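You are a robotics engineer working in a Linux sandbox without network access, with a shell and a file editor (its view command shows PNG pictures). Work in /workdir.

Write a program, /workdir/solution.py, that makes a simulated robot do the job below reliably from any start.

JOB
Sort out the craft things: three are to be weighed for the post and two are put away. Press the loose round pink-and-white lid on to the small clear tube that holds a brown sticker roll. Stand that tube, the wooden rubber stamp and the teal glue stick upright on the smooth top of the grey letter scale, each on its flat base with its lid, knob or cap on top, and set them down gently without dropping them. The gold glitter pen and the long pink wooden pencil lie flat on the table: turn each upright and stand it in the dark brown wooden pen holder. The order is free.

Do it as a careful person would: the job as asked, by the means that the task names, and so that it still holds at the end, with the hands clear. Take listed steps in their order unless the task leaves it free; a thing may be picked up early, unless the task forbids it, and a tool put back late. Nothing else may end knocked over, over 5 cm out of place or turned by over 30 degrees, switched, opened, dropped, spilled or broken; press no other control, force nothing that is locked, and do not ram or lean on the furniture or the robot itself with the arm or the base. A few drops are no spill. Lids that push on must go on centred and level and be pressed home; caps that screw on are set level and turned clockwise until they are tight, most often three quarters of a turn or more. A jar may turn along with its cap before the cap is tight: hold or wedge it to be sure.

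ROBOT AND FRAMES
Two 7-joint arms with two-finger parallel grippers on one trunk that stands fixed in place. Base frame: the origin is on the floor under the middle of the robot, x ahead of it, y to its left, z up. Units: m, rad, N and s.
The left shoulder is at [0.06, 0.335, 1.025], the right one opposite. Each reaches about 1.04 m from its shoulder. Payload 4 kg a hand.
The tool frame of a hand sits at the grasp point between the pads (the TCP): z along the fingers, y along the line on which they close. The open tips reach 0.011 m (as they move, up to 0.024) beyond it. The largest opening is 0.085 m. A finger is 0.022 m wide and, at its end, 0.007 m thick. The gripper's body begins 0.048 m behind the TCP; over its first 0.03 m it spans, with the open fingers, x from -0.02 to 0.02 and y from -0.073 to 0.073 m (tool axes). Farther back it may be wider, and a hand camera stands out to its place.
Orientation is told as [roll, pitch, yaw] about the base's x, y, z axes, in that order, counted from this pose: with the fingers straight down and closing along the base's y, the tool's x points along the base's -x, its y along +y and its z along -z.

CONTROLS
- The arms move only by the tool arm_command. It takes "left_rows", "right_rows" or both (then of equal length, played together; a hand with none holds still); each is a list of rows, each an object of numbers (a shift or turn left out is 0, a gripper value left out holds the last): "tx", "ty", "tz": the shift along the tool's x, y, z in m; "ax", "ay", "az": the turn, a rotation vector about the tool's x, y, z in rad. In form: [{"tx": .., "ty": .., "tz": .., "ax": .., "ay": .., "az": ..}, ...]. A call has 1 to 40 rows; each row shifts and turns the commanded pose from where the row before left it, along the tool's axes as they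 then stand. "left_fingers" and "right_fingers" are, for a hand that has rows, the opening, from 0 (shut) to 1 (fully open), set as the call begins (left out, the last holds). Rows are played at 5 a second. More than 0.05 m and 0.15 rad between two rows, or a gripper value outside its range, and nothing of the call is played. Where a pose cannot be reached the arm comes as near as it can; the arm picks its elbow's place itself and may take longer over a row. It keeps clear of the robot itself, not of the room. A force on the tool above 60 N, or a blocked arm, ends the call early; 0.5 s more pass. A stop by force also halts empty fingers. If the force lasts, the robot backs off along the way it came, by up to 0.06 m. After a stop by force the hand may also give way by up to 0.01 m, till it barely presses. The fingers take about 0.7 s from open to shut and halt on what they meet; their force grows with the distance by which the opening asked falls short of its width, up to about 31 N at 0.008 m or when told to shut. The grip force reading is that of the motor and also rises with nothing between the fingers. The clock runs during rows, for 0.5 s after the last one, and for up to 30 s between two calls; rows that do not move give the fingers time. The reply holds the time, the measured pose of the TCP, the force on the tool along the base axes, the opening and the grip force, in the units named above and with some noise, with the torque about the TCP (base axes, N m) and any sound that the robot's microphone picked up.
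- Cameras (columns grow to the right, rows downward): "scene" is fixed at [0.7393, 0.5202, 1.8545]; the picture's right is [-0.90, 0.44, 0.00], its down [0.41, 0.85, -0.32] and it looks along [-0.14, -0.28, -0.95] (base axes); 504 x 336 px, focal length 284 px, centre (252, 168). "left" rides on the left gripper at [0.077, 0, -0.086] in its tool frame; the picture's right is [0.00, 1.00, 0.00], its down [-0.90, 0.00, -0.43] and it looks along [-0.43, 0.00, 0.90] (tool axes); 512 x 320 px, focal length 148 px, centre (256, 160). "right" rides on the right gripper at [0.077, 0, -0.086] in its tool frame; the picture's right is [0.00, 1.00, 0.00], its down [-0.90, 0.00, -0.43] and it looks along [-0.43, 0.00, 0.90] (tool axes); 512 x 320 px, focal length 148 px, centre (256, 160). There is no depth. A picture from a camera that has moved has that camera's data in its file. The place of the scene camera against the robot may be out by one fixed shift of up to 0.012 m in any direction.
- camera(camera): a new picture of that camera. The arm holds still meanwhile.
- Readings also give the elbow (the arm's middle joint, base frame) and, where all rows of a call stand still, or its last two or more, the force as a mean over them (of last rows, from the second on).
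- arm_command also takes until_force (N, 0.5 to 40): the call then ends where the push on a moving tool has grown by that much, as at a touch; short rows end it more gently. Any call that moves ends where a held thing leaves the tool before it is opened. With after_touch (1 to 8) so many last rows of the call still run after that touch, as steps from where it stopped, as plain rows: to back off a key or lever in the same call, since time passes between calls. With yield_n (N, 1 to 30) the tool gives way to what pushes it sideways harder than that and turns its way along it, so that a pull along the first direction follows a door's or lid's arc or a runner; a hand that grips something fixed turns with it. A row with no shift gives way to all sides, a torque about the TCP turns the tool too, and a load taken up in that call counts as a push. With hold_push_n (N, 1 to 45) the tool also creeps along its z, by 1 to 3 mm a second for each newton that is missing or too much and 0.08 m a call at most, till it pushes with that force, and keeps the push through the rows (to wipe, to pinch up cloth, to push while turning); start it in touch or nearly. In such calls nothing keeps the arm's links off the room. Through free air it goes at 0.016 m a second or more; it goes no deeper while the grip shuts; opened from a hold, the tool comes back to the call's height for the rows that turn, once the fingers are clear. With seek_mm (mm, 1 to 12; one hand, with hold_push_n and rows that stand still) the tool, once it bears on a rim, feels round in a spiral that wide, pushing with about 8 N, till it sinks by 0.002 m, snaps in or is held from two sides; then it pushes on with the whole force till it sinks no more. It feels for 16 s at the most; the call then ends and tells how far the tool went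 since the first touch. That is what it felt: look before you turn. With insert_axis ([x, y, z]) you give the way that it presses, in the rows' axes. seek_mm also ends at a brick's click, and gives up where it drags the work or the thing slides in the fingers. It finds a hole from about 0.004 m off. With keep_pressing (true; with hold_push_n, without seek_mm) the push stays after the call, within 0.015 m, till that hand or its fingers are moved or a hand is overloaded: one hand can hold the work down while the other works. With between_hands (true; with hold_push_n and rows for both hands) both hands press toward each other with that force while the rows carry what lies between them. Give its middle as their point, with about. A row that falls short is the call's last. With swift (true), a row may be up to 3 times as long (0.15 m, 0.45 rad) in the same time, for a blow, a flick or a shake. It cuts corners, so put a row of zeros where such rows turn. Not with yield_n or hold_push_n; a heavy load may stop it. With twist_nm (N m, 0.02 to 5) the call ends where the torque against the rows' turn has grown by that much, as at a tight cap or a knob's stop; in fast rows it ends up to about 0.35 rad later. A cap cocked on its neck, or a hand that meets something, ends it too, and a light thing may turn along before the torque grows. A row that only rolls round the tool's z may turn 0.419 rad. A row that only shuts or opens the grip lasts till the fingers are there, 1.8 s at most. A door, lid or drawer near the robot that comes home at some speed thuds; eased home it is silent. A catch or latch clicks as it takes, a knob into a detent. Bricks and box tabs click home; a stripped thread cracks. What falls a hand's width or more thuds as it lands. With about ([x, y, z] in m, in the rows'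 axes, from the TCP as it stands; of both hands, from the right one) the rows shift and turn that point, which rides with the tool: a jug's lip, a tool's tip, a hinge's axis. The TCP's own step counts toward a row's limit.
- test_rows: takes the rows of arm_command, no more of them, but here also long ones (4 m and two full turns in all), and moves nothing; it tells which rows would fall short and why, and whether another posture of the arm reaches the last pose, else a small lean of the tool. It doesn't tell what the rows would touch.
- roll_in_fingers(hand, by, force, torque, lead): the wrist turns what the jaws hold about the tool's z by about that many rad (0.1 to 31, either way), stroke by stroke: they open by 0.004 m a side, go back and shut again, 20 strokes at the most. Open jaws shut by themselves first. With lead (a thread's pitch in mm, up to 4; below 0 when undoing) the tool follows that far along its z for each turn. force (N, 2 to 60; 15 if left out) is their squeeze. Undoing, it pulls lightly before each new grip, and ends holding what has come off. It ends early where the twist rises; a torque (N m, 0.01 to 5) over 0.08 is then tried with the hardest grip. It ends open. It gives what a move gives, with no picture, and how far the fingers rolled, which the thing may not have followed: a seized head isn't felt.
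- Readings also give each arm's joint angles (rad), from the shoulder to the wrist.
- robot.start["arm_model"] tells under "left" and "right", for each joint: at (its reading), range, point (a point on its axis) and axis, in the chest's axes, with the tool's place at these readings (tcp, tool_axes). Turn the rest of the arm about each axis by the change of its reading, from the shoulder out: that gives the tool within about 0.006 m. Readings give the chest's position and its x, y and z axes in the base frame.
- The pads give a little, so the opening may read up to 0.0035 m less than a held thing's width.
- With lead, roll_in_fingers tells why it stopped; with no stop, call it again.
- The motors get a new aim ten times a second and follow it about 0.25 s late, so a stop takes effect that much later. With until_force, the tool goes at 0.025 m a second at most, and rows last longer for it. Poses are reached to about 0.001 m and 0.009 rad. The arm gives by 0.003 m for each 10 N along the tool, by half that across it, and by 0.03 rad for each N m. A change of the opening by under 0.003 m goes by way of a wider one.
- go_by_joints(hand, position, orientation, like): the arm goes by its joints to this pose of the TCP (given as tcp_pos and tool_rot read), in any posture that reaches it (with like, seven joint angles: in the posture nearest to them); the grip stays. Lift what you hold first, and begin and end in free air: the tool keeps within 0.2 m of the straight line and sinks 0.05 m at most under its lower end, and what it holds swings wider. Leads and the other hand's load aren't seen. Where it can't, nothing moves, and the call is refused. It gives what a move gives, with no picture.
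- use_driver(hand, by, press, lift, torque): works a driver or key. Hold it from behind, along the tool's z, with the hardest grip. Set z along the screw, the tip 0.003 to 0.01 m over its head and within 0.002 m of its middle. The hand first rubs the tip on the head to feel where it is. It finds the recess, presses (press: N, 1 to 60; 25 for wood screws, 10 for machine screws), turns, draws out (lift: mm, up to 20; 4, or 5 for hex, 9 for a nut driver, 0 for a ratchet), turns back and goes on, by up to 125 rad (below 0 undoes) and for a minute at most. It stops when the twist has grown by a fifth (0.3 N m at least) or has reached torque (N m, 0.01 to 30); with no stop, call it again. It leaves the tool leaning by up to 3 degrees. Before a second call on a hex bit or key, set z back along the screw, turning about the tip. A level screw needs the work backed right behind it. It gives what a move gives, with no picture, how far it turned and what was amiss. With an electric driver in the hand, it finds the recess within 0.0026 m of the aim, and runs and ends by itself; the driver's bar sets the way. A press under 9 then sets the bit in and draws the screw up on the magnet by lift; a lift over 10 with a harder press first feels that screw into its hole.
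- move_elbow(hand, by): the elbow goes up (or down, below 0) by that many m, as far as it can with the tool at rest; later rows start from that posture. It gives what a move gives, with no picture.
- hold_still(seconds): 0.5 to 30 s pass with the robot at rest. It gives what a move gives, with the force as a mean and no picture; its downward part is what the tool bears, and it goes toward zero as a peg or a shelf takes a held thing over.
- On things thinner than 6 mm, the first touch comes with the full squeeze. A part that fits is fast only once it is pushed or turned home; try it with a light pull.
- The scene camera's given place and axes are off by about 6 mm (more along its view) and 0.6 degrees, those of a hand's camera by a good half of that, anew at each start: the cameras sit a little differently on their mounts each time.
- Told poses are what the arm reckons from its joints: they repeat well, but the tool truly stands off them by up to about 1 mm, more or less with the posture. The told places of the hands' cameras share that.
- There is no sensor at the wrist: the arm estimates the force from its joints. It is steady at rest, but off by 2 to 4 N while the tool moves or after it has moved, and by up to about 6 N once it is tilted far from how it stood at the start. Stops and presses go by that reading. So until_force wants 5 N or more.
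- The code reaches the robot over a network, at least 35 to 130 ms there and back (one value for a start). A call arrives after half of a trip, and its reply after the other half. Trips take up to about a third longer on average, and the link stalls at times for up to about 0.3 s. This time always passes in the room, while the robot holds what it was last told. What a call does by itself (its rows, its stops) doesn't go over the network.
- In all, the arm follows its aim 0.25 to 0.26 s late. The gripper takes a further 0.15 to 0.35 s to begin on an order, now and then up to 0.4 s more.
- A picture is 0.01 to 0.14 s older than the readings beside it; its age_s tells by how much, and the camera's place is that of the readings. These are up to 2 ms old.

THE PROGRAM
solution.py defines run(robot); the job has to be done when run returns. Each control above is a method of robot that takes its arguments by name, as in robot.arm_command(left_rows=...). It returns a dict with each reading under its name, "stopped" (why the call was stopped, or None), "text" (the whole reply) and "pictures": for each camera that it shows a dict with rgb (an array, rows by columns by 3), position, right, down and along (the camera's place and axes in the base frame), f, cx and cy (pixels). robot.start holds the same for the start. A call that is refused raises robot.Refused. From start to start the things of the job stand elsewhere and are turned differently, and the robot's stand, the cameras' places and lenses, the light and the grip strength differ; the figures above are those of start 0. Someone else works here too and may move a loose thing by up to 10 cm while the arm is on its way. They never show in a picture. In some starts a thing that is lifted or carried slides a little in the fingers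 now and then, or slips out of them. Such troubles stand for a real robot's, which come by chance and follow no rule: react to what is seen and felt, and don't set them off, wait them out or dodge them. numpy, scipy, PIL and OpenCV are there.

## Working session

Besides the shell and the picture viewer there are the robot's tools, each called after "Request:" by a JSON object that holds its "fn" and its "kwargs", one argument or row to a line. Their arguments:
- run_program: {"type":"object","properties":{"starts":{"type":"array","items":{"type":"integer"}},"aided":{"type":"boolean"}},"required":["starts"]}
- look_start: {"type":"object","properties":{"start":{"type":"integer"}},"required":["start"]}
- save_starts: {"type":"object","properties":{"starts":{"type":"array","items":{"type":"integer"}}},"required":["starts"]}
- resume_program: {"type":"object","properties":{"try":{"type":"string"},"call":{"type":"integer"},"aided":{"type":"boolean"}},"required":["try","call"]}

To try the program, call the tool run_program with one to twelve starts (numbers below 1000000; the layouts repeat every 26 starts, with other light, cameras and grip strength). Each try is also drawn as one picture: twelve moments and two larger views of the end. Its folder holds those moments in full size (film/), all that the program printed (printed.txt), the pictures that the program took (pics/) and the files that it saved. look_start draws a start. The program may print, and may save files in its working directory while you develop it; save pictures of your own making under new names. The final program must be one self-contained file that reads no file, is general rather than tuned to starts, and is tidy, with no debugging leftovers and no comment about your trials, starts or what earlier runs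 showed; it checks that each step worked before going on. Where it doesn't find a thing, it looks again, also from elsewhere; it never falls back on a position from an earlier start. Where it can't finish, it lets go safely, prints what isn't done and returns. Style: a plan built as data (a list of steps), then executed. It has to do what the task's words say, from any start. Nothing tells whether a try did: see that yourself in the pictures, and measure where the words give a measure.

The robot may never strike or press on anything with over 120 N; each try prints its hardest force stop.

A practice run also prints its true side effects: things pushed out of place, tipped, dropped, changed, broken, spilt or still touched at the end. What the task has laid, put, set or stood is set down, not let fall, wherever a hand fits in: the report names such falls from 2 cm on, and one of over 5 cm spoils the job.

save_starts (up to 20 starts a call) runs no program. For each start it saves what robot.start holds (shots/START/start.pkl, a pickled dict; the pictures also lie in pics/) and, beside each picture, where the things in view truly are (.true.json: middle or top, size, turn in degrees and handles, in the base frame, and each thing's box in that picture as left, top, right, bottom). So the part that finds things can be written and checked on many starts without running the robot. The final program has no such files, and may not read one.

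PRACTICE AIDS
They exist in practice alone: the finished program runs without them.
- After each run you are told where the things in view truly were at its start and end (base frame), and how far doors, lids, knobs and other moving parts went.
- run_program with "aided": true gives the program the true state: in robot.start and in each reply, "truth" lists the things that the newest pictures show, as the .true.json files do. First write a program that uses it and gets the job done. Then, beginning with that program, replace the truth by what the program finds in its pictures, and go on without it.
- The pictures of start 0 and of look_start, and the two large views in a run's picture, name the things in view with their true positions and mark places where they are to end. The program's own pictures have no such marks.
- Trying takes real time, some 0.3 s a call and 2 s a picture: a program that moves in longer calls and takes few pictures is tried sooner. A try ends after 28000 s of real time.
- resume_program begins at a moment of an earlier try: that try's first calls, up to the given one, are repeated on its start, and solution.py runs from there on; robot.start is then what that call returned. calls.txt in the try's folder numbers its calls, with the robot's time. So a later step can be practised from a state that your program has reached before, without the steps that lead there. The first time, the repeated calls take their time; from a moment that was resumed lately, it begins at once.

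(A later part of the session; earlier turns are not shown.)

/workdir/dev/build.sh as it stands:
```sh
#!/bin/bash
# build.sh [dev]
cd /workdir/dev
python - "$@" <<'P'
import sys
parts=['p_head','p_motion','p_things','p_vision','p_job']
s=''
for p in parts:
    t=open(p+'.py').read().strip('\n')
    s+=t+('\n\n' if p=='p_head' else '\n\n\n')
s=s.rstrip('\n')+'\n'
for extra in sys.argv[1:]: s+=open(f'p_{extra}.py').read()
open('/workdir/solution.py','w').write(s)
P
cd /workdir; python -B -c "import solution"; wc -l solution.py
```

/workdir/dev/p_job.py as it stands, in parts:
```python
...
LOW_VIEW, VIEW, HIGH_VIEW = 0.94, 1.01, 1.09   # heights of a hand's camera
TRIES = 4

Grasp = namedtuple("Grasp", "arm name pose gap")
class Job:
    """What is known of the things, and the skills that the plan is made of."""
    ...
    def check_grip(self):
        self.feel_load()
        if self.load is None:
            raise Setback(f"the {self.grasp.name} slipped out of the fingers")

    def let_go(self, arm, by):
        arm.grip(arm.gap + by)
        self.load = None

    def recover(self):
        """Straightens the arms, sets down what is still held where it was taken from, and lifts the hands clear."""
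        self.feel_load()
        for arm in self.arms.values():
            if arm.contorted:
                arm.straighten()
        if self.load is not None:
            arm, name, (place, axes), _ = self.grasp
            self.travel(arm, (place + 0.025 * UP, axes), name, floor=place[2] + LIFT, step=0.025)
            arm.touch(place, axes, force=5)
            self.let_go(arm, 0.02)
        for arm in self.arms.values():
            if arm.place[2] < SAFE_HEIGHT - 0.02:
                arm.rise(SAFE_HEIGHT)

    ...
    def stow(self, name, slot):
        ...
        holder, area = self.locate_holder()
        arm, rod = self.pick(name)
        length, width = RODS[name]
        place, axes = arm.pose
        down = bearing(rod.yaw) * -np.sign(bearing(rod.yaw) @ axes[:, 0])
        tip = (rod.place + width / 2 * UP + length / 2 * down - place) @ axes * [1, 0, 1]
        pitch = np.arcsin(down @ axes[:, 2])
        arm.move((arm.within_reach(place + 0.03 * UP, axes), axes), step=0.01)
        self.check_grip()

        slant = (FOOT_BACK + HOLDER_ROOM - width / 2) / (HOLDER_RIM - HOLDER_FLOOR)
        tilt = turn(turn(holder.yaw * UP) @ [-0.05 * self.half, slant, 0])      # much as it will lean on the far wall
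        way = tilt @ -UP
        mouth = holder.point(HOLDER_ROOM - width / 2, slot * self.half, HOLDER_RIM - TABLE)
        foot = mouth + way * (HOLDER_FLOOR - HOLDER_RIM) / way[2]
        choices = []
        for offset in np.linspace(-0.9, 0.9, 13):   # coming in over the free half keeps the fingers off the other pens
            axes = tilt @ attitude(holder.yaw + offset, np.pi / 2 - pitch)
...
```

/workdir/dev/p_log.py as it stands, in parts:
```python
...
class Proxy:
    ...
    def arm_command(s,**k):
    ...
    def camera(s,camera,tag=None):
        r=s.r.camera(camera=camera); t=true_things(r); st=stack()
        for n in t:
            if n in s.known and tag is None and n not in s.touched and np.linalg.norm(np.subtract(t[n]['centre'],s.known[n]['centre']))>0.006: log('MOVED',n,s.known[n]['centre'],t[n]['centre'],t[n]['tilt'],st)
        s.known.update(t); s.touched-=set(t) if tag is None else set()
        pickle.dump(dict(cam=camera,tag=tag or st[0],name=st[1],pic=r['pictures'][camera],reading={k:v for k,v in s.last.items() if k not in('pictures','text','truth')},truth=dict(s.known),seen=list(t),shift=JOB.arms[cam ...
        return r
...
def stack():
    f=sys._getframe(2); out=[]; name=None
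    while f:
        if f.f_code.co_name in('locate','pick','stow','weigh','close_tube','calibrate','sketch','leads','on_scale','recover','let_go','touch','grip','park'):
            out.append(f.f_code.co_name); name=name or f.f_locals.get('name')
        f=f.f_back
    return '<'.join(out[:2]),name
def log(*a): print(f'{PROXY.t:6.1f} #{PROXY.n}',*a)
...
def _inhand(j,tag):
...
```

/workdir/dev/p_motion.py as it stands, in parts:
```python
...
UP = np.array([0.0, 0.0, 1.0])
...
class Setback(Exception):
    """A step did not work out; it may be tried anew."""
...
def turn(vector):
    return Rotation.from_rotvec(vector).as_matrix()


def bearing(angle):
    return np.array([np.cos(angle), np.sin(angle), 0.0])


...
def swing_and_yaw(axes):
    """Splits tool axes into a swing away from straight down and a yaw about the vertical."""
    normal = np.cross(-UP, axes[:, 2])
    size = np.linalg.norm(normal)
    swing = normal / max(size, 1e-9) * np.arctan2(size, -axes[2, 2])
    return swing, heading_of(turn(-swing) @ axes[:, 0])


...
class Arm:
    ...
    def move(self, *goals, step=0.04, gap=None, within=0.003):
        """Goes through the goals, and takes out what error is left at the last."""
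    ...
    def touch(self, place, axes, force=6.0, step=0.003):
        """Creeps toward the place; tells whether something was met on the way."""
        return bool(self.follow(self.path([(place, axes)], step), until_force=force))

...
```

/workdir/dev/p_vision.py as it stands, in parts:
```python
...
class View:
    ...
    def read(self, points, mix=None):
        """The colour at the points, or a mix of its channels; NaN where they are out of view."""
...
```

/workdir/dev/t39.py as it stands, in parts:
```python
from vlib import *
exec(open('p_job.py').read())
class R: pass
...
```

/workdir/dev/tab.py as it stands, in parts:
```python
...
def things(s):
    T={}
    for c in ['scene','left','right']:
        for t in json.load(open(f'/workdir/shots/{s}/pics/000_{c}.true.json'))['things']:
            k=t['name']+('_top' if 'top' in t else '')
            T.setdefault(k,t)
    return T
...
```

```bash
cd /workdir; dev/build.sh; ls runs/046_start16 runs/046_start16/film; ls runs/046_start16/pics | grep png | tr '\n' ' '; sed -n 28,125p runs/046_start16/calls.txt | cut -c1-100 | tr '\n' ';'; ls -d runs/*_start16 runs/*_start42 runs/*_start68 runs/*_start94
```

```text
1071 solution.py
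runs/046_start16:
calls.txt
film
film.png
pics
printed.txt
solution.py

runs/046_start16/film:
00_0s.png
01_34s.png
02_62s.png
03_86s.png
04_110s.png
05_142s.png
06_189s.png
07_240s.png
08_312s.png
09_393s.png
10_492s.png
11_591s.png
000_left.png 000_right.png 000_scene.png 004_scene.png 007_left.png 009_left.png 012_left.png 014_left.png 018_right.png 021_right.png 023_right.png 026_right.png 028_right.png 031_right.png 034_right.png 036_right.png 040_left.png 043_left.png 045_left.png 049_right.png 052_right.png 054_right.png 074_right.png 076_right.png 079_right.png 099_right.png 101_right.png 104_right.png 121_right.png 123_right.png 126_right.png 144_left.png 149_right.png 151_right.png 165_left.png 168_right.png 171_right.png 173_right.png 177_right.png 191_right.png 193_right.png 195_right.png 198_right.png 202_right.png 218_right.png 220_right.png 224_left.png 226_left.png 230_left.png 236_right.png 239_left.png 241_left.png 243_left.png 253_right.png 256_left.png 261_left.png 265_left.png 280_right.png 283_left.png 286_left.png 288_left.png 298_left.png 300_left.png 302_left.png 304_left.png 315_left.png 317_left.png 320_right.png 322_right.png 326_left.png 328_left.png 28 69.8 s camera;29 73.6 s arm_command;30 76.8 s arm_command;31 77.0 s camera;32 79.2 s arm_command;33 79.3 s camera;34 82.0 s arm_command;35 82.1 s camera;36 86.4 s arm_command;37 90.2 s arm_command;38 90.3 s camera;39 91.8 s arm_command;40 92.0 s camera;41 94.5 s arm_command;42 94.6 s camera;43 95.8 s arm_command;44 96.7 s arm_command;45 97.9 s arm_command;46 100.2 s arm_command;47 101.4 s arm_command;48 103.3 s arm_command;49 104.3 s arm_command;50 108.4 s arm_command;51 109.6 s arm_command;52 110.7 s arm_command;53 112.9 s arm_command;54 115.4 s arm_command;55 117.4 s arm_command;56 119.3 s arm_command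;57 121.6 s arm_command;58 121.8 s camera;59 123.2 s arm_command;60 123.4 s camera;61 126.0 s arm_command;62 126.2 s camera;63 127.3 s arm_command;64 128.4 s arm_command;65 130.6 s arm_command;66 132.0 s arm_command;67 133.9 s arm_command;68 134.9 s arm_command;69 135.7 s arm_command;70 136.6 s arm_command;71 140.8 s arm_command;72 142.3 s arm_command;73 143.4 s arm_command;74 145.6 s arm_command;75 148.1 s arm_command;76 150.3 s arm_command;77 152.0 s arm_command;78 154.2 s arm_command;79 154.4 s camera;80 155.9 s arm_command;81 156.0 s camera;82 158.7 s arm_command;83 158.8 s camera;84 159.8 s arm_command;85 160.9 s arm_command;86 163.1 s arm_command;87 164.4 s arm_command;88 166.4 s arm_command;89 167.4 s arm_command;90 171.7 s arm_command;91 172.9 s arm_command;92 173.8 s arm_command;93 175.8 s arm_command;94 178.2 s arm_command;95 180.3 s arm_command;96 181.9 s arm_command;97 184.2 s arm_command;98 184.3 s camera;99 185.8 s arm_command;100 185.9 s camera;101 188.6 s arm_command;102 188.7 s camera;103 189.9 s arm_command;104 191.2 s arm_command;105 193.6 s arm_command;106 195.0 s arm_command;107 197.0 s arm_command;108 198.0 s arm_command;109 198.9 s arm_command;110 199.7 s arm_command;111 203.8 s arm_command;112 206.4 s arm_command;113 207.2 s arm_command;114 208.1 s arm_command;115 209.2 s arm_command;116 213.4 s arm_command;117 217.6 s arm_command;118 217.7 s camera;119 221.9 s arm_command;120 223.5 s arm_command;121 227.9 s arm_command;122 228.1 s camera;123 230.5 s arm_command;124 230.7 s camera;125 232.4 s arm_command;runs/008_start16
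runs/010_start16
runs/020_start42
runs/022_start42
runs/027_start42
runs/028_start42
runs/035_start16
runs/035_start42
runs/039_start68
runs/044_start94
runs/046_start16
```

View /workdir/runs/046_start16/film.png

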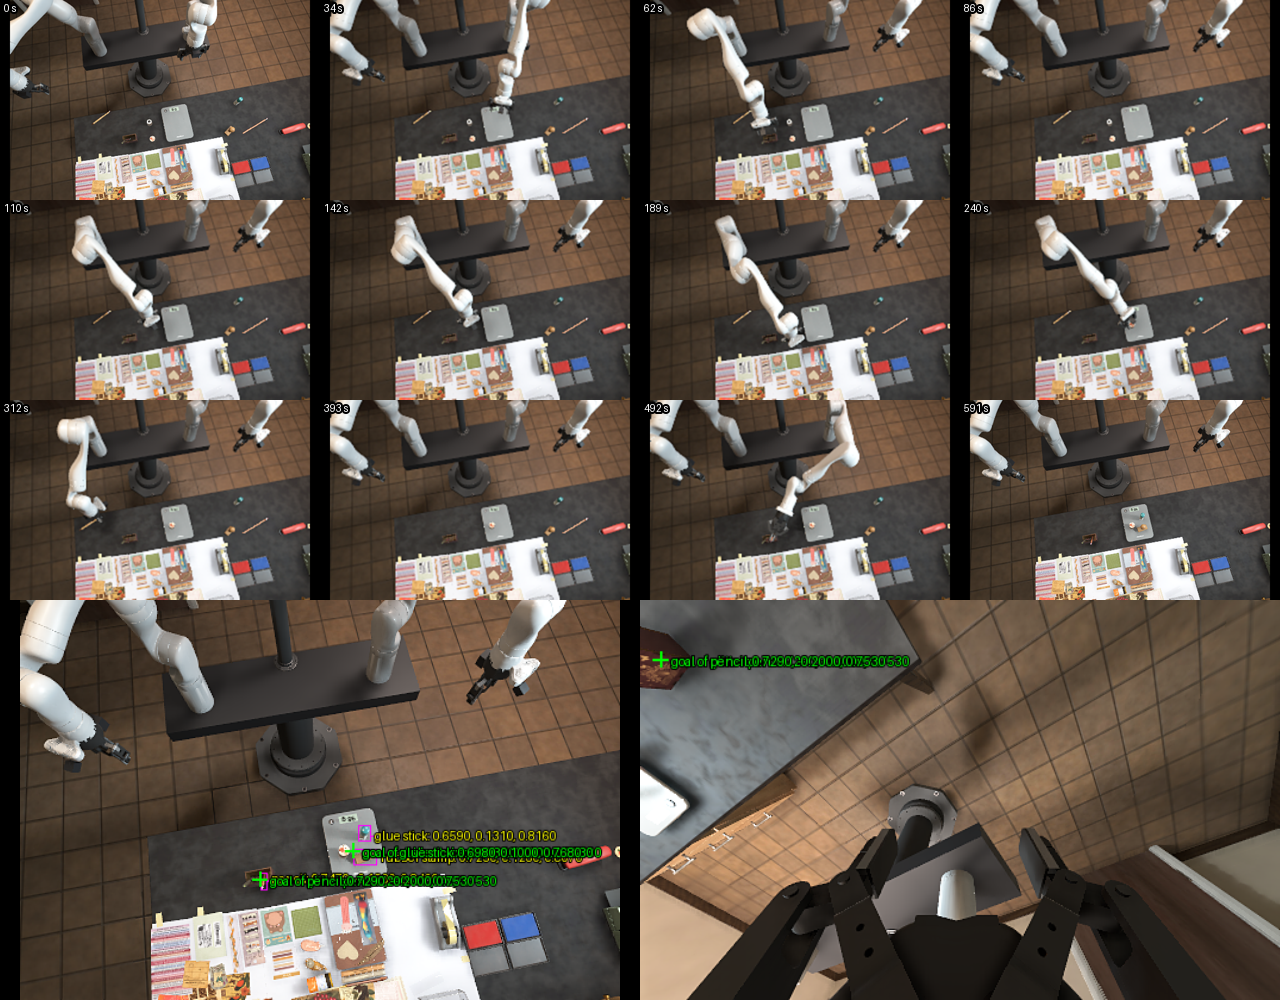

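```bash
cd /workdir; python - <<'P'
import cv2,numpy as np,json
cols=[]
for trip in (('049','052','054'),('074','076','079'),('099','101','104'),('121','123','126')):
    c=[]
    for k,f in enumerate(trip):
        im=cv2.imread(f'runs/046_start16/pics/{f}_right.png')
        im=im[130:190,211:301] if k<2 else im[135:225,189:324]
        im=cv2.resize(im,(360,240),interpolation=cv2.INTER_CUBIC)
        j=json.load(open(f'runs/046_start16/pics/{f}_right.json')); print(f,j['position'],j['right'],j['along'])
        cv2.putText(im,f,(3,16),0,0.6,(0,255,255),2); c.append(im)
    cols.append(np.vstack(c))
cv2.imwrite('dev/v2.png',np.hstack(cols))
P
cat dev/p_log.py; cat dev/rep.sh; grep -l "did not snap" runs/*/printed.txt
```

```text
049 [0.6426, -0.0683, 1.0093] [0.0023, -1.0, -0.0025] [-0.0021, 0.0025, -1.0]
052 [0.7435, -0.0699, 1.0093] [0.0019, -1.0, -0.0031] [-0.0027, 0.0031, -1.0]
054 [0.8103, -0.0442, 0.8982] [0.355, -0.9349, 0.0018] [-0.3105, -0.1196, -0.943]
074 [0.6432, -0.0692, 1.01] [-0.0011, -1.0, 0.0042] [-0.0017, -0.0042, -1.0]
076 [0.7436, -0.0693, 1.0086] [-0.0004, -1.0, -0.0034] [-0.0018, 0.0034, -1.0]
079 [0.8107, -0.0411, 0.8968] [0.3637, -0.9315, 0.0006] [-0.3156, -0.1239, -0.9408]
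099 [0.6423, -0.0697, 1.0102] [-0.0035, -1.0, 0.0053] [-0.0035, -0.0053, -1.0]
101 [0.7441, -0.0678, 1.0087] [-0.0015, -1.0, -0.003] [-0.0006, 0.003, -1.0]
104 [0.8103, -0.0397, 0.897] [0.3654, -0.9309, -0.0028] [-0.3144, -0.1206, -0.9416]
121 [0.6426, -0.0705, 1.0098] [-0.0026, -1.0, -0.0057] [-0.0043, 0.0057, -1.0]
123 [0.7432, -0.0652, 1.009] [-0.0009, -1.0, 0.0039] [0.0028, -0.0039, -1.0]
126 [0.8107, -0.0391, 0.8975] [0.3666, -0.9304, -0.0017] [-0.3151, -0.1225, -0.9411]


# DEV LOGGING
import pickle, sys, time
NAMES={'sticker tube':'tube','sticker tube lid':'lid','rubber stamp':'stamp','glue stick':'glue stick','glitter pen':'glitter pen','pencil':'pencil','letter scale':'scale','pen holder':'holder','book charm pen':'charm'}
def true_things(r):
    t=r.get('truth') or []; t=t['things'] if isinstance(t,dict) else t
    return {NAMES[x['name']]:x for x in t if 'centre' in x and x['name'] in NAMES}
def tplace(n,x): return np.array([*x['centre'][:2],x['foot_top_z'][0]])-(0.005*bearing(np.radians(x['yaw'])) if n=='glitter pen' else 0)
class Proxy:
    def __init__(s,robot): s.r=robot; s.start=robot.start; s.Refused=robot.Refused; s.known=true_things(robot.start); s.n=0; s.t=0; s.last={}
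    def __getattr__(s,k): return getattr(s.r,k)
    def arm_command(s,**k):
        r=s.r.arm_command(**k); s.t=r['time_s']; s.last=r
        h=[l for l in r['text'].splitlines() if l.startswith('heard')]
        w=[l for l in r['text'].splitlines() if 'out of reach' in l]
        if w: log('SHORT',w[0][:150],stack())
        if h: log('HEARD',h,stack())
        if r['stopped'] and 'until_force' in k and 'pick' in stack()[0]: log('touched',stack())
        if r['stopped'] and 'until_force' not in k: log('STOPPED',r['stopped'],stack())
        return r
    def go_by_joints(s,**k):
        try: r=s.r.go_by_joints(**k)
        except s.Refused as e: log('NOJOINTS',k['hand'],e,JOB.arms[k['hand']].joints); raise
        s.t=r['time_s']; s.last=r
        if r['stopped']: log('STOPPED joints',r['stopped'])
        return r
    def camera(s,camera,tag=None):
        r=s.r.camera(camera=camera); t=true_things(r); st=stack()
        for n in t:
            if n in s.known and tag is None and n not in s.touched and np.linalg.norm(np.subtract(t[n]['centre'],s.known[n]['centre']))>0.006: log('MOVED',n,s.known[n]['centre'],t[n]['centre'],t[n]['tilt'],st)
        s.known.update(t); s.touched-=set(t) if tag is None else set()
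        pickle.dump(dict(cam=camera,tag=tag or st[0],name=st[1],pic=r['pictures'][camera],reading={k:v for k,v in s.last.items() if k not in('pictures','text','truth')},truth=dict(s.known),seen=list(t),shift=JOB.arms[camera].camera_shift if camera!='scene' else None),open(f'shot{s.n:03d}.pkl','wb')); s.n+=1
        return r
    touched=set()
def stack():
    f=sys._getframe(2); out=[]; name=None
    while f:
        if f.f_code.co_name in('locate','pick','stow','weigh','close_tube','calibrate','sketch','leads','on_scale','recover','let_go','touch','grip','park'):
            out.append(f.f_code.co_name); name=name or f.f_locals.get('name')
        f=f.f_back
    return '<'.join(out[:2]),name
def log(*a): print(f'{PROXY.t:6.1f} #{PROXY.n}',*a)
def wrapm(n,after=None,before=None):
    f=getattr(Job,n)
    def g(self,*a,**k):
        if before: before(self,*a)
        r=f(self,*a,**k)
        if after: after(self,r,*a)
        return r
    setattr(Job,n,g)
def _loc(j,r,name,*a):
    n='tube' if name=='closed tube' else name; x=PROXY.known.get(n)
    if x:
        e=(r[1].place-tplace(n,x))[:2]*1000; dy=np.degrees(wrap(r[1].yaw-np.radians(x['yaw']+(90 if n in('scale','holder') else 0))))
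        if n!='glitter pen': dy=(dy+90)%180-90
        if n in('lid','tube','glue stick'): dy=0
        log('BADLOC' if (np.linalg.norm(e)>3.5 and r[0].camera_shift[:2].any()) or abs(dy)>4 else 'loc',name,r[0].side,e.round(1),round(dy,1))
def _inhand(j,tag):
    arm,name,*_=j.grasp; n='tube' if name=='closed tube' else name
    PROXY.touched|={n,'lid'} if n=='tube' else {n}
    if not PROXY.known: return
    x=true_things(PROXY.camera(arm.side,tag)).get(n)
    if not x: return log('unseen',name,tag,arm.gap)
    v=((np.array(x['centre'])-arm.place)@arm.axes*1000).round(1)
    if tag=='gripped': j.v=v
    extra=('off tube',(np.subtract(x['centre'],PROXY.known['tube']['centre'])*1000).round()) if n=='lid' else ()
    log('SLID' if np.linalg.norm(v-j.v)>3.2 else 'held',name,tag,'gap',arm.gap,v,x['centre'],'tilt',x['tilt'],*extra)
wrapm('locate',_loc)
wrapm('pick',lambda j,r,*a:_inhand(j,'gripped'))
wrapm('check_grip',before=lambda j:_inhand(j,'check'))
wrapm('let_go',before=lambda j,*a:j.grasp[1]=='lid' and _inhand(j,'pressed'))
wrapm('calibrate',lambda j,r,side:log('shift',side,(j.arms[side].camera_shift*1000).round(1)))
wrapm('sketch',lambda j,r:log('sketch',[n for n in LOOSE+('scale','holder') if n not in j.things or n in PROXY.known and np.linalg.norm(j.things[n].place-tplace(n,PROXY.known[n]))>0.035]))
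PREPARE=[s._replace(skill=getattr(Job,s.skill.__name__)) for s in PREPARE]
_init=Job.__init__
def init(self,robot):
    global JOB; JOB=self; _init(self,robot)
Job.__init__=init
_ww=area_over_wall
def area_over_wall(*a):
    r=_ww(*a); K=PROXY.known; h=np.array(K['holder']['centre']) if K else 0
    log('warm',round(r*1e6),[(n[:3],((K[n]['centre']-h)*1000).round().astype(int).tolist(),K[n]['tilt'],K[n]['yaw']) for n in ('glitter pen','pencil','charm') if n in K and K[n]['centre'][2]>0.79]); return r
_run=run
def run(robot):
    global PROXY
    sys.stdout=open('out.txt','w',buffering=1); PROXY=Proxy(robot); _run(PROXY)
#!/bin/bash
for d in /workdir/runs/$1_*; do echo "== $(basename $d): warm $(grep warm $d/out.txt | awk '{printf "%d ",$4}') $(grep warm $d/out.txt | tail -1 | cut -d[ -f2- | tr -d "'()") lid $(grep 'lid pressed' $d/out.txt | sed 's/.*off tube//' | tr '\n' ' ')"; grep -v -E " (loc|held|warm|shift) |sketch \[\]|heard: snap|The job is done" $d/out.txt | cut -c1-170 | head -${2:-14}; done
runs/046_start16/printed.txt
```

View /workdir/dev/v2.png

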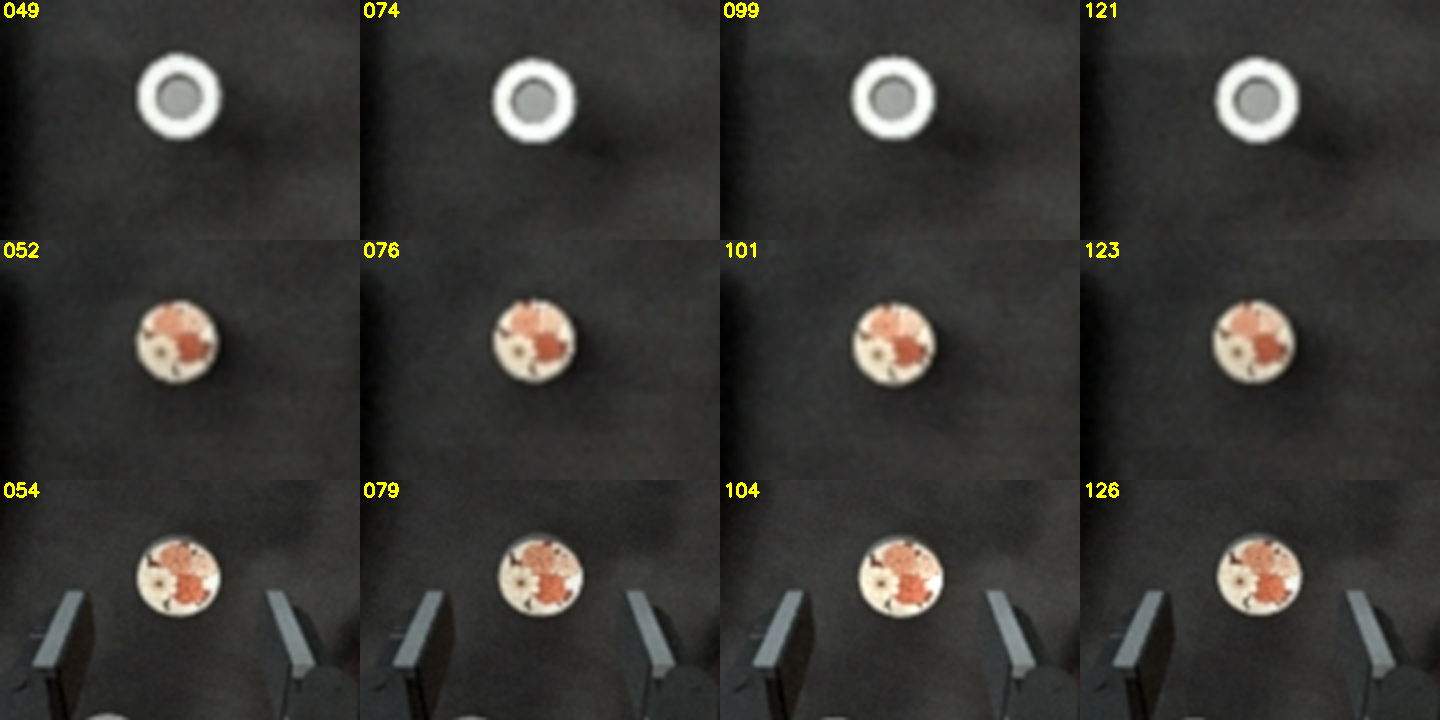

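```bash
cd /workdir/dev; python - <<'P'
s=open('p_log.py').read()
if 'PRESS' not in s:
    s=s.replace("        if h: log('HEARD',h,stack())","        if h: log('HEARD',h,stack())\n        if k.get('until_force')==18: log('PRESS',r['stopped'] and r['stopped'][:40],r['right_tcp_pos'],r['right_wrist_force'],r['right_wrist_torque']); _inhand(JOB,'press')")
open('p_log.py','w').write(s)
P
./build.sh log
```

```text
1159 solution.py
```

Request:
{"fn": "run_program", "kwargs": {
  "starts": [16],
  "aided": true
}}

```text
start 16: the program ran to its end; ended at 410 s after 223 calls; force stops 0; side effects: none; picture: runs/047_start16/film.png
truly, at the start (base frame, m): sticker tube middle [0.65, -0.07, 0.776], turned -90.0 degrees; rubber stamp middle [0.793, 0.41, 0.789], turned -57.0 degrees; letter scale pan top [0.698, 0.1, 0.768], turned -90.0 degrees; glue stick middle [0.625, 0.506, 0.798], turned 6.0 degrees; glitter pen middle [0.561, -0.376, 0.756], turned -62.0 degrees; pen holder top [0.73, -0.2, 0.753], turned -90.0 degrees; pencil middle [0.792, 0.584, 0.754], turned -72.0 degrees; letter scale tare button middle [0.594, 0.045, 0.769], slid to -0.0 (shut 0.0, open 0.002); letter scale middle [0.68, 0.1, 0.759], turned -90.0 degrees
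truly, at the end (base frame, m): sticker tube middle [0.7, 0.06, 0.794], turned -84.0 degrees; rubber stamp middle [0.726, 0.123, 0.807], turned -81.0 degrees; letter scale pan top [0.698, 0.1, 0.768], turned -90.0 degrees; glue stick middle [0.66, 0.131, 0.816], turned -29.0 degrees; glitter pen middle [0.737, -0.17, 0.821], turned -162.0 degrees; pen holder top [0.729, -0.2, 0.753], turned -90.0 degrees; pencil middle [0.747, -0.182, 0.846], turned 10.0 degrees
truly, parts that move: letter scale tare button slides from 0 (shut) to 2 (open) mm: -0 at the start, -0 to -0 on the way, -0 at the end; stapler arm turns from 0 (shut) to 9 (open) degrees: -0 at the start, -0 to -0 on the way, -0 at the end; pen button slides from 0 (shut) to 4 (open) mm: -0 at the start, -0 to -0 on the way, -0 at the end; print key slides from 0 (shut) to 2 (open) mm: -0 at the start, -0 to -0 on the way, -0 at the end; printer power key slides from 0 (shut) to 2 (open) mm: -0 at the start, -0 to -0 on the way, -0 at the end
```

```bash
cd /workdir; dev/build.sh; grep -n -E "shift|lid|tube|PRESS|HEARD|scale" runs/047_start16/out.txt | cut -c1-220 | head -60; echo; grep -h -E "shift|lid|loc tube|PRESS" runs/035_start16/out.txt | cut -c1-200 | head -14
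```

```text
1071 solution.py
2:  26.1 #2 loc scale left [-1.   0.4] 0.2
3:  39.4 #5 shift left [-1.1 -2.7  1. ]
4:  48.2 #6 loc scale right [0.7 2.5] 0.3
5:  58.6 #9 shift right [ 0.9  1.5 -8.8]
9:  69.4 #12 loc tube right [-0.7  1.5] 0
10:  71.0 #13 loc lid right [-0.4  1.2] 0
14:  92.1 #17 loc tube right [-0.6  1.5] 0
15:  94.5 #18 loc lid right [-0.7  1.3] 0
16: 103.3 #20 held lid gripped gap 0.034 [-0.9 -0.1 21.1] [0.749, -0.068, 0.754] tilt 0 off tube [ 99.   2. -22.]
17: 104.7 #21 held lid check gap 0.034 [-0.8  0.  22.1] [0.749, -0.068, 0.773] tilt 0 off tube [99.  2. -3.]
18: 106.9 #22 held lid check gap 0.034 [-1.4 -0.2 21.4] [0.649, -0.069, 0.825] tilt 0 off tube [-1.  1. 49.]
19: 112.2 #22 PRESS None [0.65, -0.0674, 0.8263] [-1.9, -1.1, 14.5] [0.23, -0.16, -0.05]
20: 112.2 #23 SLID lid press gap 0.034 [ 1.9 -1.1 27.1] [0.652, -0.066, 0.805] tilt 0 off tube [ 1.  4. 29.]
21:press the lid on to the tube: the lid did not snap on
22: 119.1 #24 held lid pressed gap 0.034 [-0.4  0.1 21.6] [0.749, -0.068, 0.754] tilt 1 off tube [ 98.   2. -22.]
23: 125.2 #25 loc tube right [-0.6  2. ] 0
24: 126.8 #26 loc lid right [-1.1  2. ] 0
25: 134.4 #28 held lid gripped gap 0.0336 [-0.9  0.1 20.7] [0.748, -0.066, 0.754] tilt 0 off tube [ 99.   5. -22.]
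26: 136.0 #29 held lid check gap 0.0336 [-0.5 -0.3 21.5] [0.748, -0.065, 0.773] tilt 0 off tube [99.  6. -3.]
27: 138.7 #30 held lid check gap 0.0336 [-1.1  0.3 21.8] [0.649, -0.068, 0.825] tilt 0 off tube [ 0.  3. 49.]
28: 146.2 #30 HEARD ['heard: snap'] ('touch<close_tube', None)
29: 146.2 #30 PRESS None [0.6495, -0.0691, 0.8263] [-2.9, -0.9, 15.6] [-0.07, 0.16, -0.03]
30: 146.2 #31 SLID lid press gap 0.0336 [-0.1  0.2 26.9] [0.65, -0.068, 0.805] tilt 0 off tube [ 0.  0. 29.]
31: 146.2 #32 held lid pressed gap 0.0336 [-0.5 -0.4 21.4] [0.651, -0.068, 0.805] tilt 0 off tube [ 1.  0. 29.]
32: 159.3 #33 loc scale left [1.5 1.2] 0.2
33: 167.4 #34 loc closed tube right [-1.1  1.7] 0
34: 175.0 #36 held closed tube gripped gap 0.0329 [ 2.6 -0.6  8.3] [0.65, -0.066, 0.776] tilt 0
35: 177.4 #37 held closed tube check gap 0.0329 [ 2.5 -0.4  8.7] [0.65, -0.065, 0.809] tilt 0
36: 179.4 #38 held closed tube check gap 0.0329 [ 2.8 -0.5  8.1] [0.699, 0.059, 0.81] tilt 0
37: 183.2 #39 held closed tube check gap 0.0329 [ 2.7 -0.5  8.3] [0.7, 0.06, 0.794] tilt 0
56: 332.5 #59 loc scale left [1.6 1.5] 0.3
62: 358.8 #67 loc scale left [1.3 1.1] 0.2

  39.8 #5 shift left [-1.  -2.9  0. ]
  59.3 #9 shift right [1.2 1.6 0. ]
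  70.2 #12 loc tube right [-1.   1.1] 0
  71.9 #13 loc lid right [-0.8  0.8] 0
  95.6 #17 loc tube right [-1.2  1.2] 0
  97.4 #18 loc lid right [-0.9  1.1] 0
 106.7 #20 held lid gripped gap 0.034 [ 1.  -0.3 21.2] [0.75, -0.068, 0.754] tilt 0 off tube [100.   2. -22.]
 108.0 #21 held lid check gap 0.034 [ 1.4  0.2 20.5] [0.75, -0.068, 0.774] tilt 0 off tube [100.   2.  -2.]
 110.0 #22 held lid check gap 0.034 [ 1.6 -0.1 20.4] [0.65, -0.069, 0.827] tilt 0 off tube [ 0.  1. 51.]
 118.0 #23 held lid pressed gap 0.034 [ 1.4  0.3 21.1] [0.652, -0.069, 0.805] tilt 0 off tube [ 1.  0. 29.]
```

```bash
cd /workdir; wc -l solution.py; sed -n 48,62p runs/047_start16/calls.txt; head -40 dev/p_exp.py; echo; cat runs/0[34]*/out.txt 2>/dev/null | grep "loc tube" | sed 's/.*\[//; s/\].*//' | python -c "
import sys,numpy as np
a=np.array([list(map(float,l.split())) for l in sys.stdin]); print(len(a),a.mean(0),a.std(0),np.abs(a).max(0))"
```

```text
1071 solution.py
48 104.8 s camera
49 106.9 s arm_command
50 107.0 s camera
51 108.1 s arm_command
52 112.2 s arm_command
53 112.3 s camera
54 113.6 s arm_command
55 114.6 s arm_command
56 116.7 s arm_command
57 119.1 s arm_command
58 119.2 s camera
59 121.3 s arm_command
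60 122.9 s arm_command
61 125.2 s arm_command
62 125.3 s camera


def run(robot):
    job=Job(robot); arm=job.arms['right']; rng=np.random.default_rng(1)
    def truth():
        t=robot.camera(camera='right')['truth']; t=t['things'] if isinstance(t,dict) else t
        return {x['name']:x for x in t if 'centre' in x}
    for lean,h,back in CASES:
      out=[]
      T=truth(); c=at_height(T['sticker tube lid']['centre'],TABLE); hd=arm.outward(c)
      for dx,dz in ((0,0),(0.003,0),(0.006,-0.001),(-0.003,0.001)):
        axes=attitude(hd,lean)
        place=c+(h+dz)*UP-back*axes[:,2]+dx*bearing(hd)
        arm.move((place+0.02*UP,axes),(place,axes),gap=0.055,step=0.015,within=0.001)
        arm.heard=''; gap=arm.grip(0); a=arm.heard; arm.heard=''; arm.grip(0.055)
        out.append((dx,round(gap*1000,1),a[7:],arm.heard[7:]))
      print(lean,h,back,out,arm.joints[4:6])
      arm.rise(0.84)
CASES=[(0.45,0.024,0.006),(0.45,0.024,0.014),(0.6,0.024,0.006),(0.6,0.022,0.013),(0.7,0.021,0.011),(0.85,0.024,0.006)]

32 [0.05625  0.121875] [1.10762626 1.29342916] [2.4 2.2]
```

```bash
cd /workdir; cat > solution.py <<'P'
import numpy as np
from scipy.spatial.transform import Rotation
def run(robot):
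    def go(v,n=1,still=0,**k):
        r=robot.hold_still(seconds=0.5)
        A=Rotation.from_euler('xyz',r['right_tool_rot']).as_matrix()@np.diag([-1.,1,-1])
        s=A.T@np.array(v,float)/n
        return robot.arm_command(right_rows=[dict(tx=s[0],ty=s[1],tz=s[2])]*n+[{}]*still,**k)
    def off():
        t=robot.camera(camera='right')['truth']; t=t['things'] if isinstance(t,dict) else t
        T={x['name']:x for x in t if 'centre' in x}
        if 'sticker tube' in T: off.tube=np.array(T['sticker tube']['centre'])
        return (np.array(T['sticker tube lid']['centre'])-off.tube)
    off.tube=np.array([0.65,-0.07,0.776])
    for want in (0.005,0.004,0.003,0.002,0.001):
        o=off(); go([-o[0],want-o[1],0.033-o[2]],3,2)
        print('want',want,'off',(off()*1000).round(1))
        for k in range(6):
            r=go([0,0,-0.0035],3,3); h=[l for l in r['text'].splitlines() if l.startswith('heard')]
            print('  ',(off()*1000).round(1),r['right_tcp_pos'],r['right_wrist_force'],h)
            if h: return
            if r['right_wrist_force'][2]>24: break
        go([0,0,0.02],4,1)
P
```

```text
(no output)
```

Request:
{"fn": "resume_program", "kwargs": {
  "try": "047_start16",
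  "call": 50,
  "aided": true
}}

```text
start 16: the program ran to its end; ended at 193 s after 85 calls; force stops 0; side effects: sticker tube/cap is still touched; picture: runs/048_start16/film.png
truly, at the start (base frame, m): sticker tube middle [0.65, -0.07, 0.776], turned -90.0 degrees; rubber stamp middle [0.793, 0.41, 0.789], turned -57.0 degrees; letter scale pan top [0.698, 0.1, 0.768], turned -90.0 degrees; glue stick middle [0.625, 0.506, 0.798], turned 6.0 degrees; glitter pen middle [0.561, -0.376, 0.756], turned -62.0 degrees; pen holder top [0.73, -0.2, 0.753], turned -90.0 degrees; pencil middle [0.792, 0.584, 0.754], turned -72.0 degrees; letter scale tare button middle [0.594, 0.045, 0.769], slid to -0.0 (shut 0.0, open 0.002); letter scale middle [0.68, 0.1, 0.759], turned -90.0 degrees
truly, at the end (base frame, m): sticker tube middle [0.648, -0.072, 0.776], turned -90.0 degrees; rubber stamp middle [0.793, 0.41, 0.789], turned -57.0 degrees; letter scale pan top [0.698, 0.1, 0.768], turned -90.0 degrees; glue stick middle [0.625, 0.506, 0.798], turned 6.0 degrees; glitter pen middle [0.561, -0.376, 0.756], turned -62.0 degrees; pen holder top [0.73, -0.2, 0.753], turned -90.0 degrees; pencil middle [0.792, 0.584, 0.754], turned -72.0 degrees; sticker tube lid middle [0.648, -0.072, 0.805], turned -91.0 degrees; sticker roll middle [0.648, -0.072, 0.776], turned -90.0 degrees; letter scale tare button middle [0.594, 0.045, 0.769], slid to -0.0 (shut 0.0, open 0.002); pen holder middle [0.73, -0.2, 0.789], turned -90.0 degrees; book charm pen middle [0.738, -0.21, 0.828], turned -160.0 degrees; gel pen middle [0.74, -0.233, 0.824], turned 170.0 degrees; letter scale middle [0.68, 0.1, 0.759], turned -90.0 degrees; wrapped craft mat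 middle [0.881, -0.089, 0.751], turned -91.0 degrees; bear sticky note pack middle [0.876, -0.18, 0.752], turned -90.0 degrees
truly, parts that move: letter scale tare button slides from 0 (shut) to 2 (open) mm: -0 at the start, -0 to -0 on the way, -0 at the end; stapler arm turns from 0 (shut) to 9 (open) degrees: -0 at the start, -0 to -0 on the way, -0 at the end; top pedestal drawer slides from 0 (shut) to 455 (open) mm: 0 at the start, 0 to 0 on the way, 0 at the end
want 0.005 off [ 1.  5. 33.]
   [ 1.  5. 29.] [0.6495, -0.0658, 0.827] [-0.6, -0.3, 0.4] []
   [ 2.  6. 29.] [0.65, -0.0651, 0.8266] [-0.8, 0.0, 4.7] []
   [ 2.  6. 29.] [0.6511, -0.0644, 0.8266] [-1.9, -0.1, 9.4] []
   [ 3.  6. 29.] [0.6519, -0.064, 0.8262] [-2.2, -0.3, 12.5] []
   [ 3.  6. 29.] [0.6526, -0.0636, 0.8263] [-1.2, 0.3, 12.4] []
   [ 3.  7. 29.] [0.6535, -0.0632, 0.826] [-3.7, 0.0, 21.2] []
want 0.004 off [ 1.  5. 34.]
   [ 1.  5. 30.] [0.6472, -0.0668, 0.8273] [-1.0, 0.6, -0.5] []
   [ 1.  5. 29.] [0.6476, -0.0668, 0.8265] [-0.7, 0.6, 4.6] []
   [ 1.  6. 29.] [0.6481, -0.0661, 0.8264] [-1.8, 0.7, 8.1] []
   [ 1.  5. 29.] [0.6491, -0.0657, 0.8264] [-2.5, 0.1, 9.6] []
   [ 2.  5. 29.] [0.6499, -0.0654, 0.8262] [-3.3, 0.8, 12.2] []
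   [ 2.  6. 29.] [0.6509, -0.0647, 0.8262] [-2.8, -0.5, 21.0] []
want 0.003 off [ 1.  3. 34.]
   [ 1.  3. 30.] [0.646, -0.0697, 0.8271] [-1.3, 1.0, 0.3] []
   [ 0.  3. 29.] [0.6469, -0.0692, 0.8265] [-1.6, 0.4, 4.7] []
   [ 1.  4. 29.] [0.6471, -0.0691, 0.8262] [-2.1, 0.5, 8.2] []
   [ 1.  4. 29.] [0.6483, -0.0685, 0.8262] [-2.9, 1.0, 12.3] []
   [ 2.  4. 29.] [0.6492, -0.0683, 0.8261] [-1.7, 0.0, 17.1] []
   [ 2.  4. 29.] [0.6501, -0.0678, 0.826] [-2.6, -0.5, 21.6] []
want 0.002 off [ 0.  2. 33.]
   [ 0.  3. 31.] [0.6455, -0.0712, 0.828] [-1.3, 0.9, 2.5] []
   [ 1.  3. 30.] [0.6464, -0.0711, 0.8275] [-1.3, 0.9, 7.6] []
   [ 0.  0. 29.] [0.6465, -0.0723, 0.8267] [-1.6, -1.7, 9.9] ['heard: snap']
```

```bash
cd /workdir; dev/build.sh
```

```text
1071 solution.py
```

```bash
cd /workdir/dev; cat ../runs/0[34]*/out.txt 2>/dev/null | grep "lid check" | sed 's/.*off tube \[//; s/\]//' | python -c "
import sys,numpy as np
a=np.array([list(map(float,l.split())) for l in sys.stdin if 'lid' not in l]); a=a[(a[:,2]>40)&(np.abs(a[:,0])<10)]; print(len(a),a.mean(0),a.std(0),np.sort(np.hypot(a[:,0],a[:,1])).round(1))"
python - <<'P'
s=open('p_job.py').read()
old=s[s.index('''        self.check_grip()
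        arm.move((seat + 0.005 * UP, axes), step=0.01, within=0.0006)'''):s.index('''        self.let_go(arm, 0.02)
        del self.things["lid"]''')]
new='''        heading, arm.heard = swing_and_yaw(axes)[1], ""
        for ahead, aside in LID_SPOTS:
            spot = seat + turn(heading * UP) @ [ahead, aside, 0]
            self.check_grip()
            arm.move((spot + 0.005 * UP, axes), step=0.01, within=0.0006)
            arm.touch(spot - 0.012 * UP, axes, force=18, step=0.001)
            if "snap" in arm.heard:
                break
            arm.move((spot + 0.02 * UP, axes), step=0.01)
        else:
            raise Setback("the lid did not snap on")
'''
s=s.replace(old,new)
s=s.replace('''TRIES = 4
''','''LID_SPOTS = ((0, 0), (0, -0.003), (0, 0.003), (-0.003, 0), (0.003, 0))     # the lid snaps only when well centred
TRIES = 4
''')
open('p_job.py','w').write(s)
P
cat > p_miss.py <<'P'


# DEV: misplaces the tube by some millimetres before the lid goes on
_locate=Job.locate; MISS=[]
def _missed(j,name,*a,**k):
    r=_locate(j,name,*a,**k)
    if name=='tube' and j.toured and not MISS:
        MISS.append(1); d=0.004*bearing(round(PROXY.known['stamp']['centre'][0]*1000)); r[1].place=r[1].place+d; log('MISPLACED',(d*1000).round(1))
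    return r
Job.locate=_missed
PLAN=PLAN[:2]
P
./build.sh log miss; sed -n '/def close_tube/,/def tube_closed/p' p_job.py
```

```text
14 [-0.21428571  0.07142857 49.57142857] [0.8601139  1.33439584 0.82065181] [0.  0.  0.  1.  1.  1.  1.4 1.4 1.4 1.4 1.4 2.  3.  3.2]
1175 solution.py
    def close_tube(self):
        """Presses the lid on to the tube till it snaps home."""
        _, tube, _ = self.locate("tube")
        arm, lid = self.pick("lid")
        place, axes = arm.pose
        held = (lid.place - place) @ axes * [1, 0, 1]
        arm.move((place + 0.02 * UP, axes), step=0.01)
        self.check_grip()
        seat = tube.point(0, 0, TUBE_HEIGHT) - axes @ held
        self.travel(arm, (seat + 0.02 * UP, axes), "lid", floor=seat[2] + 0.02, step=0.03)
        heading, arm.heard = swing_and_yaw(axes)[1], ""
        for ahead, aside in LID_SPOTS:
            spot = seat + turn(heading * UP) @ [ahead, aside, 0]
            self.check_grip()
            arm.move((spot + 0.005 * UP, axes), step=0.01, within=0.0006)
            arm.touch(spot - 0.012 * UP, axes, force=18, step=0.001)
            if "snap" in arm.heard:
                break
            arm.move((spot + 0.02 * UP, axes), step=0.01)
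        else:
            raise Setback("the lid did not snap on")
        self.let_go(arm, 0.02)
        del self.things["lid"], self.things["tube"]
        self.things["closed tube"] = replace(tube, name="closed tube")
        arm.move((arm.place + 0.03 * UP, axes))

    def tube_closed(self):
```

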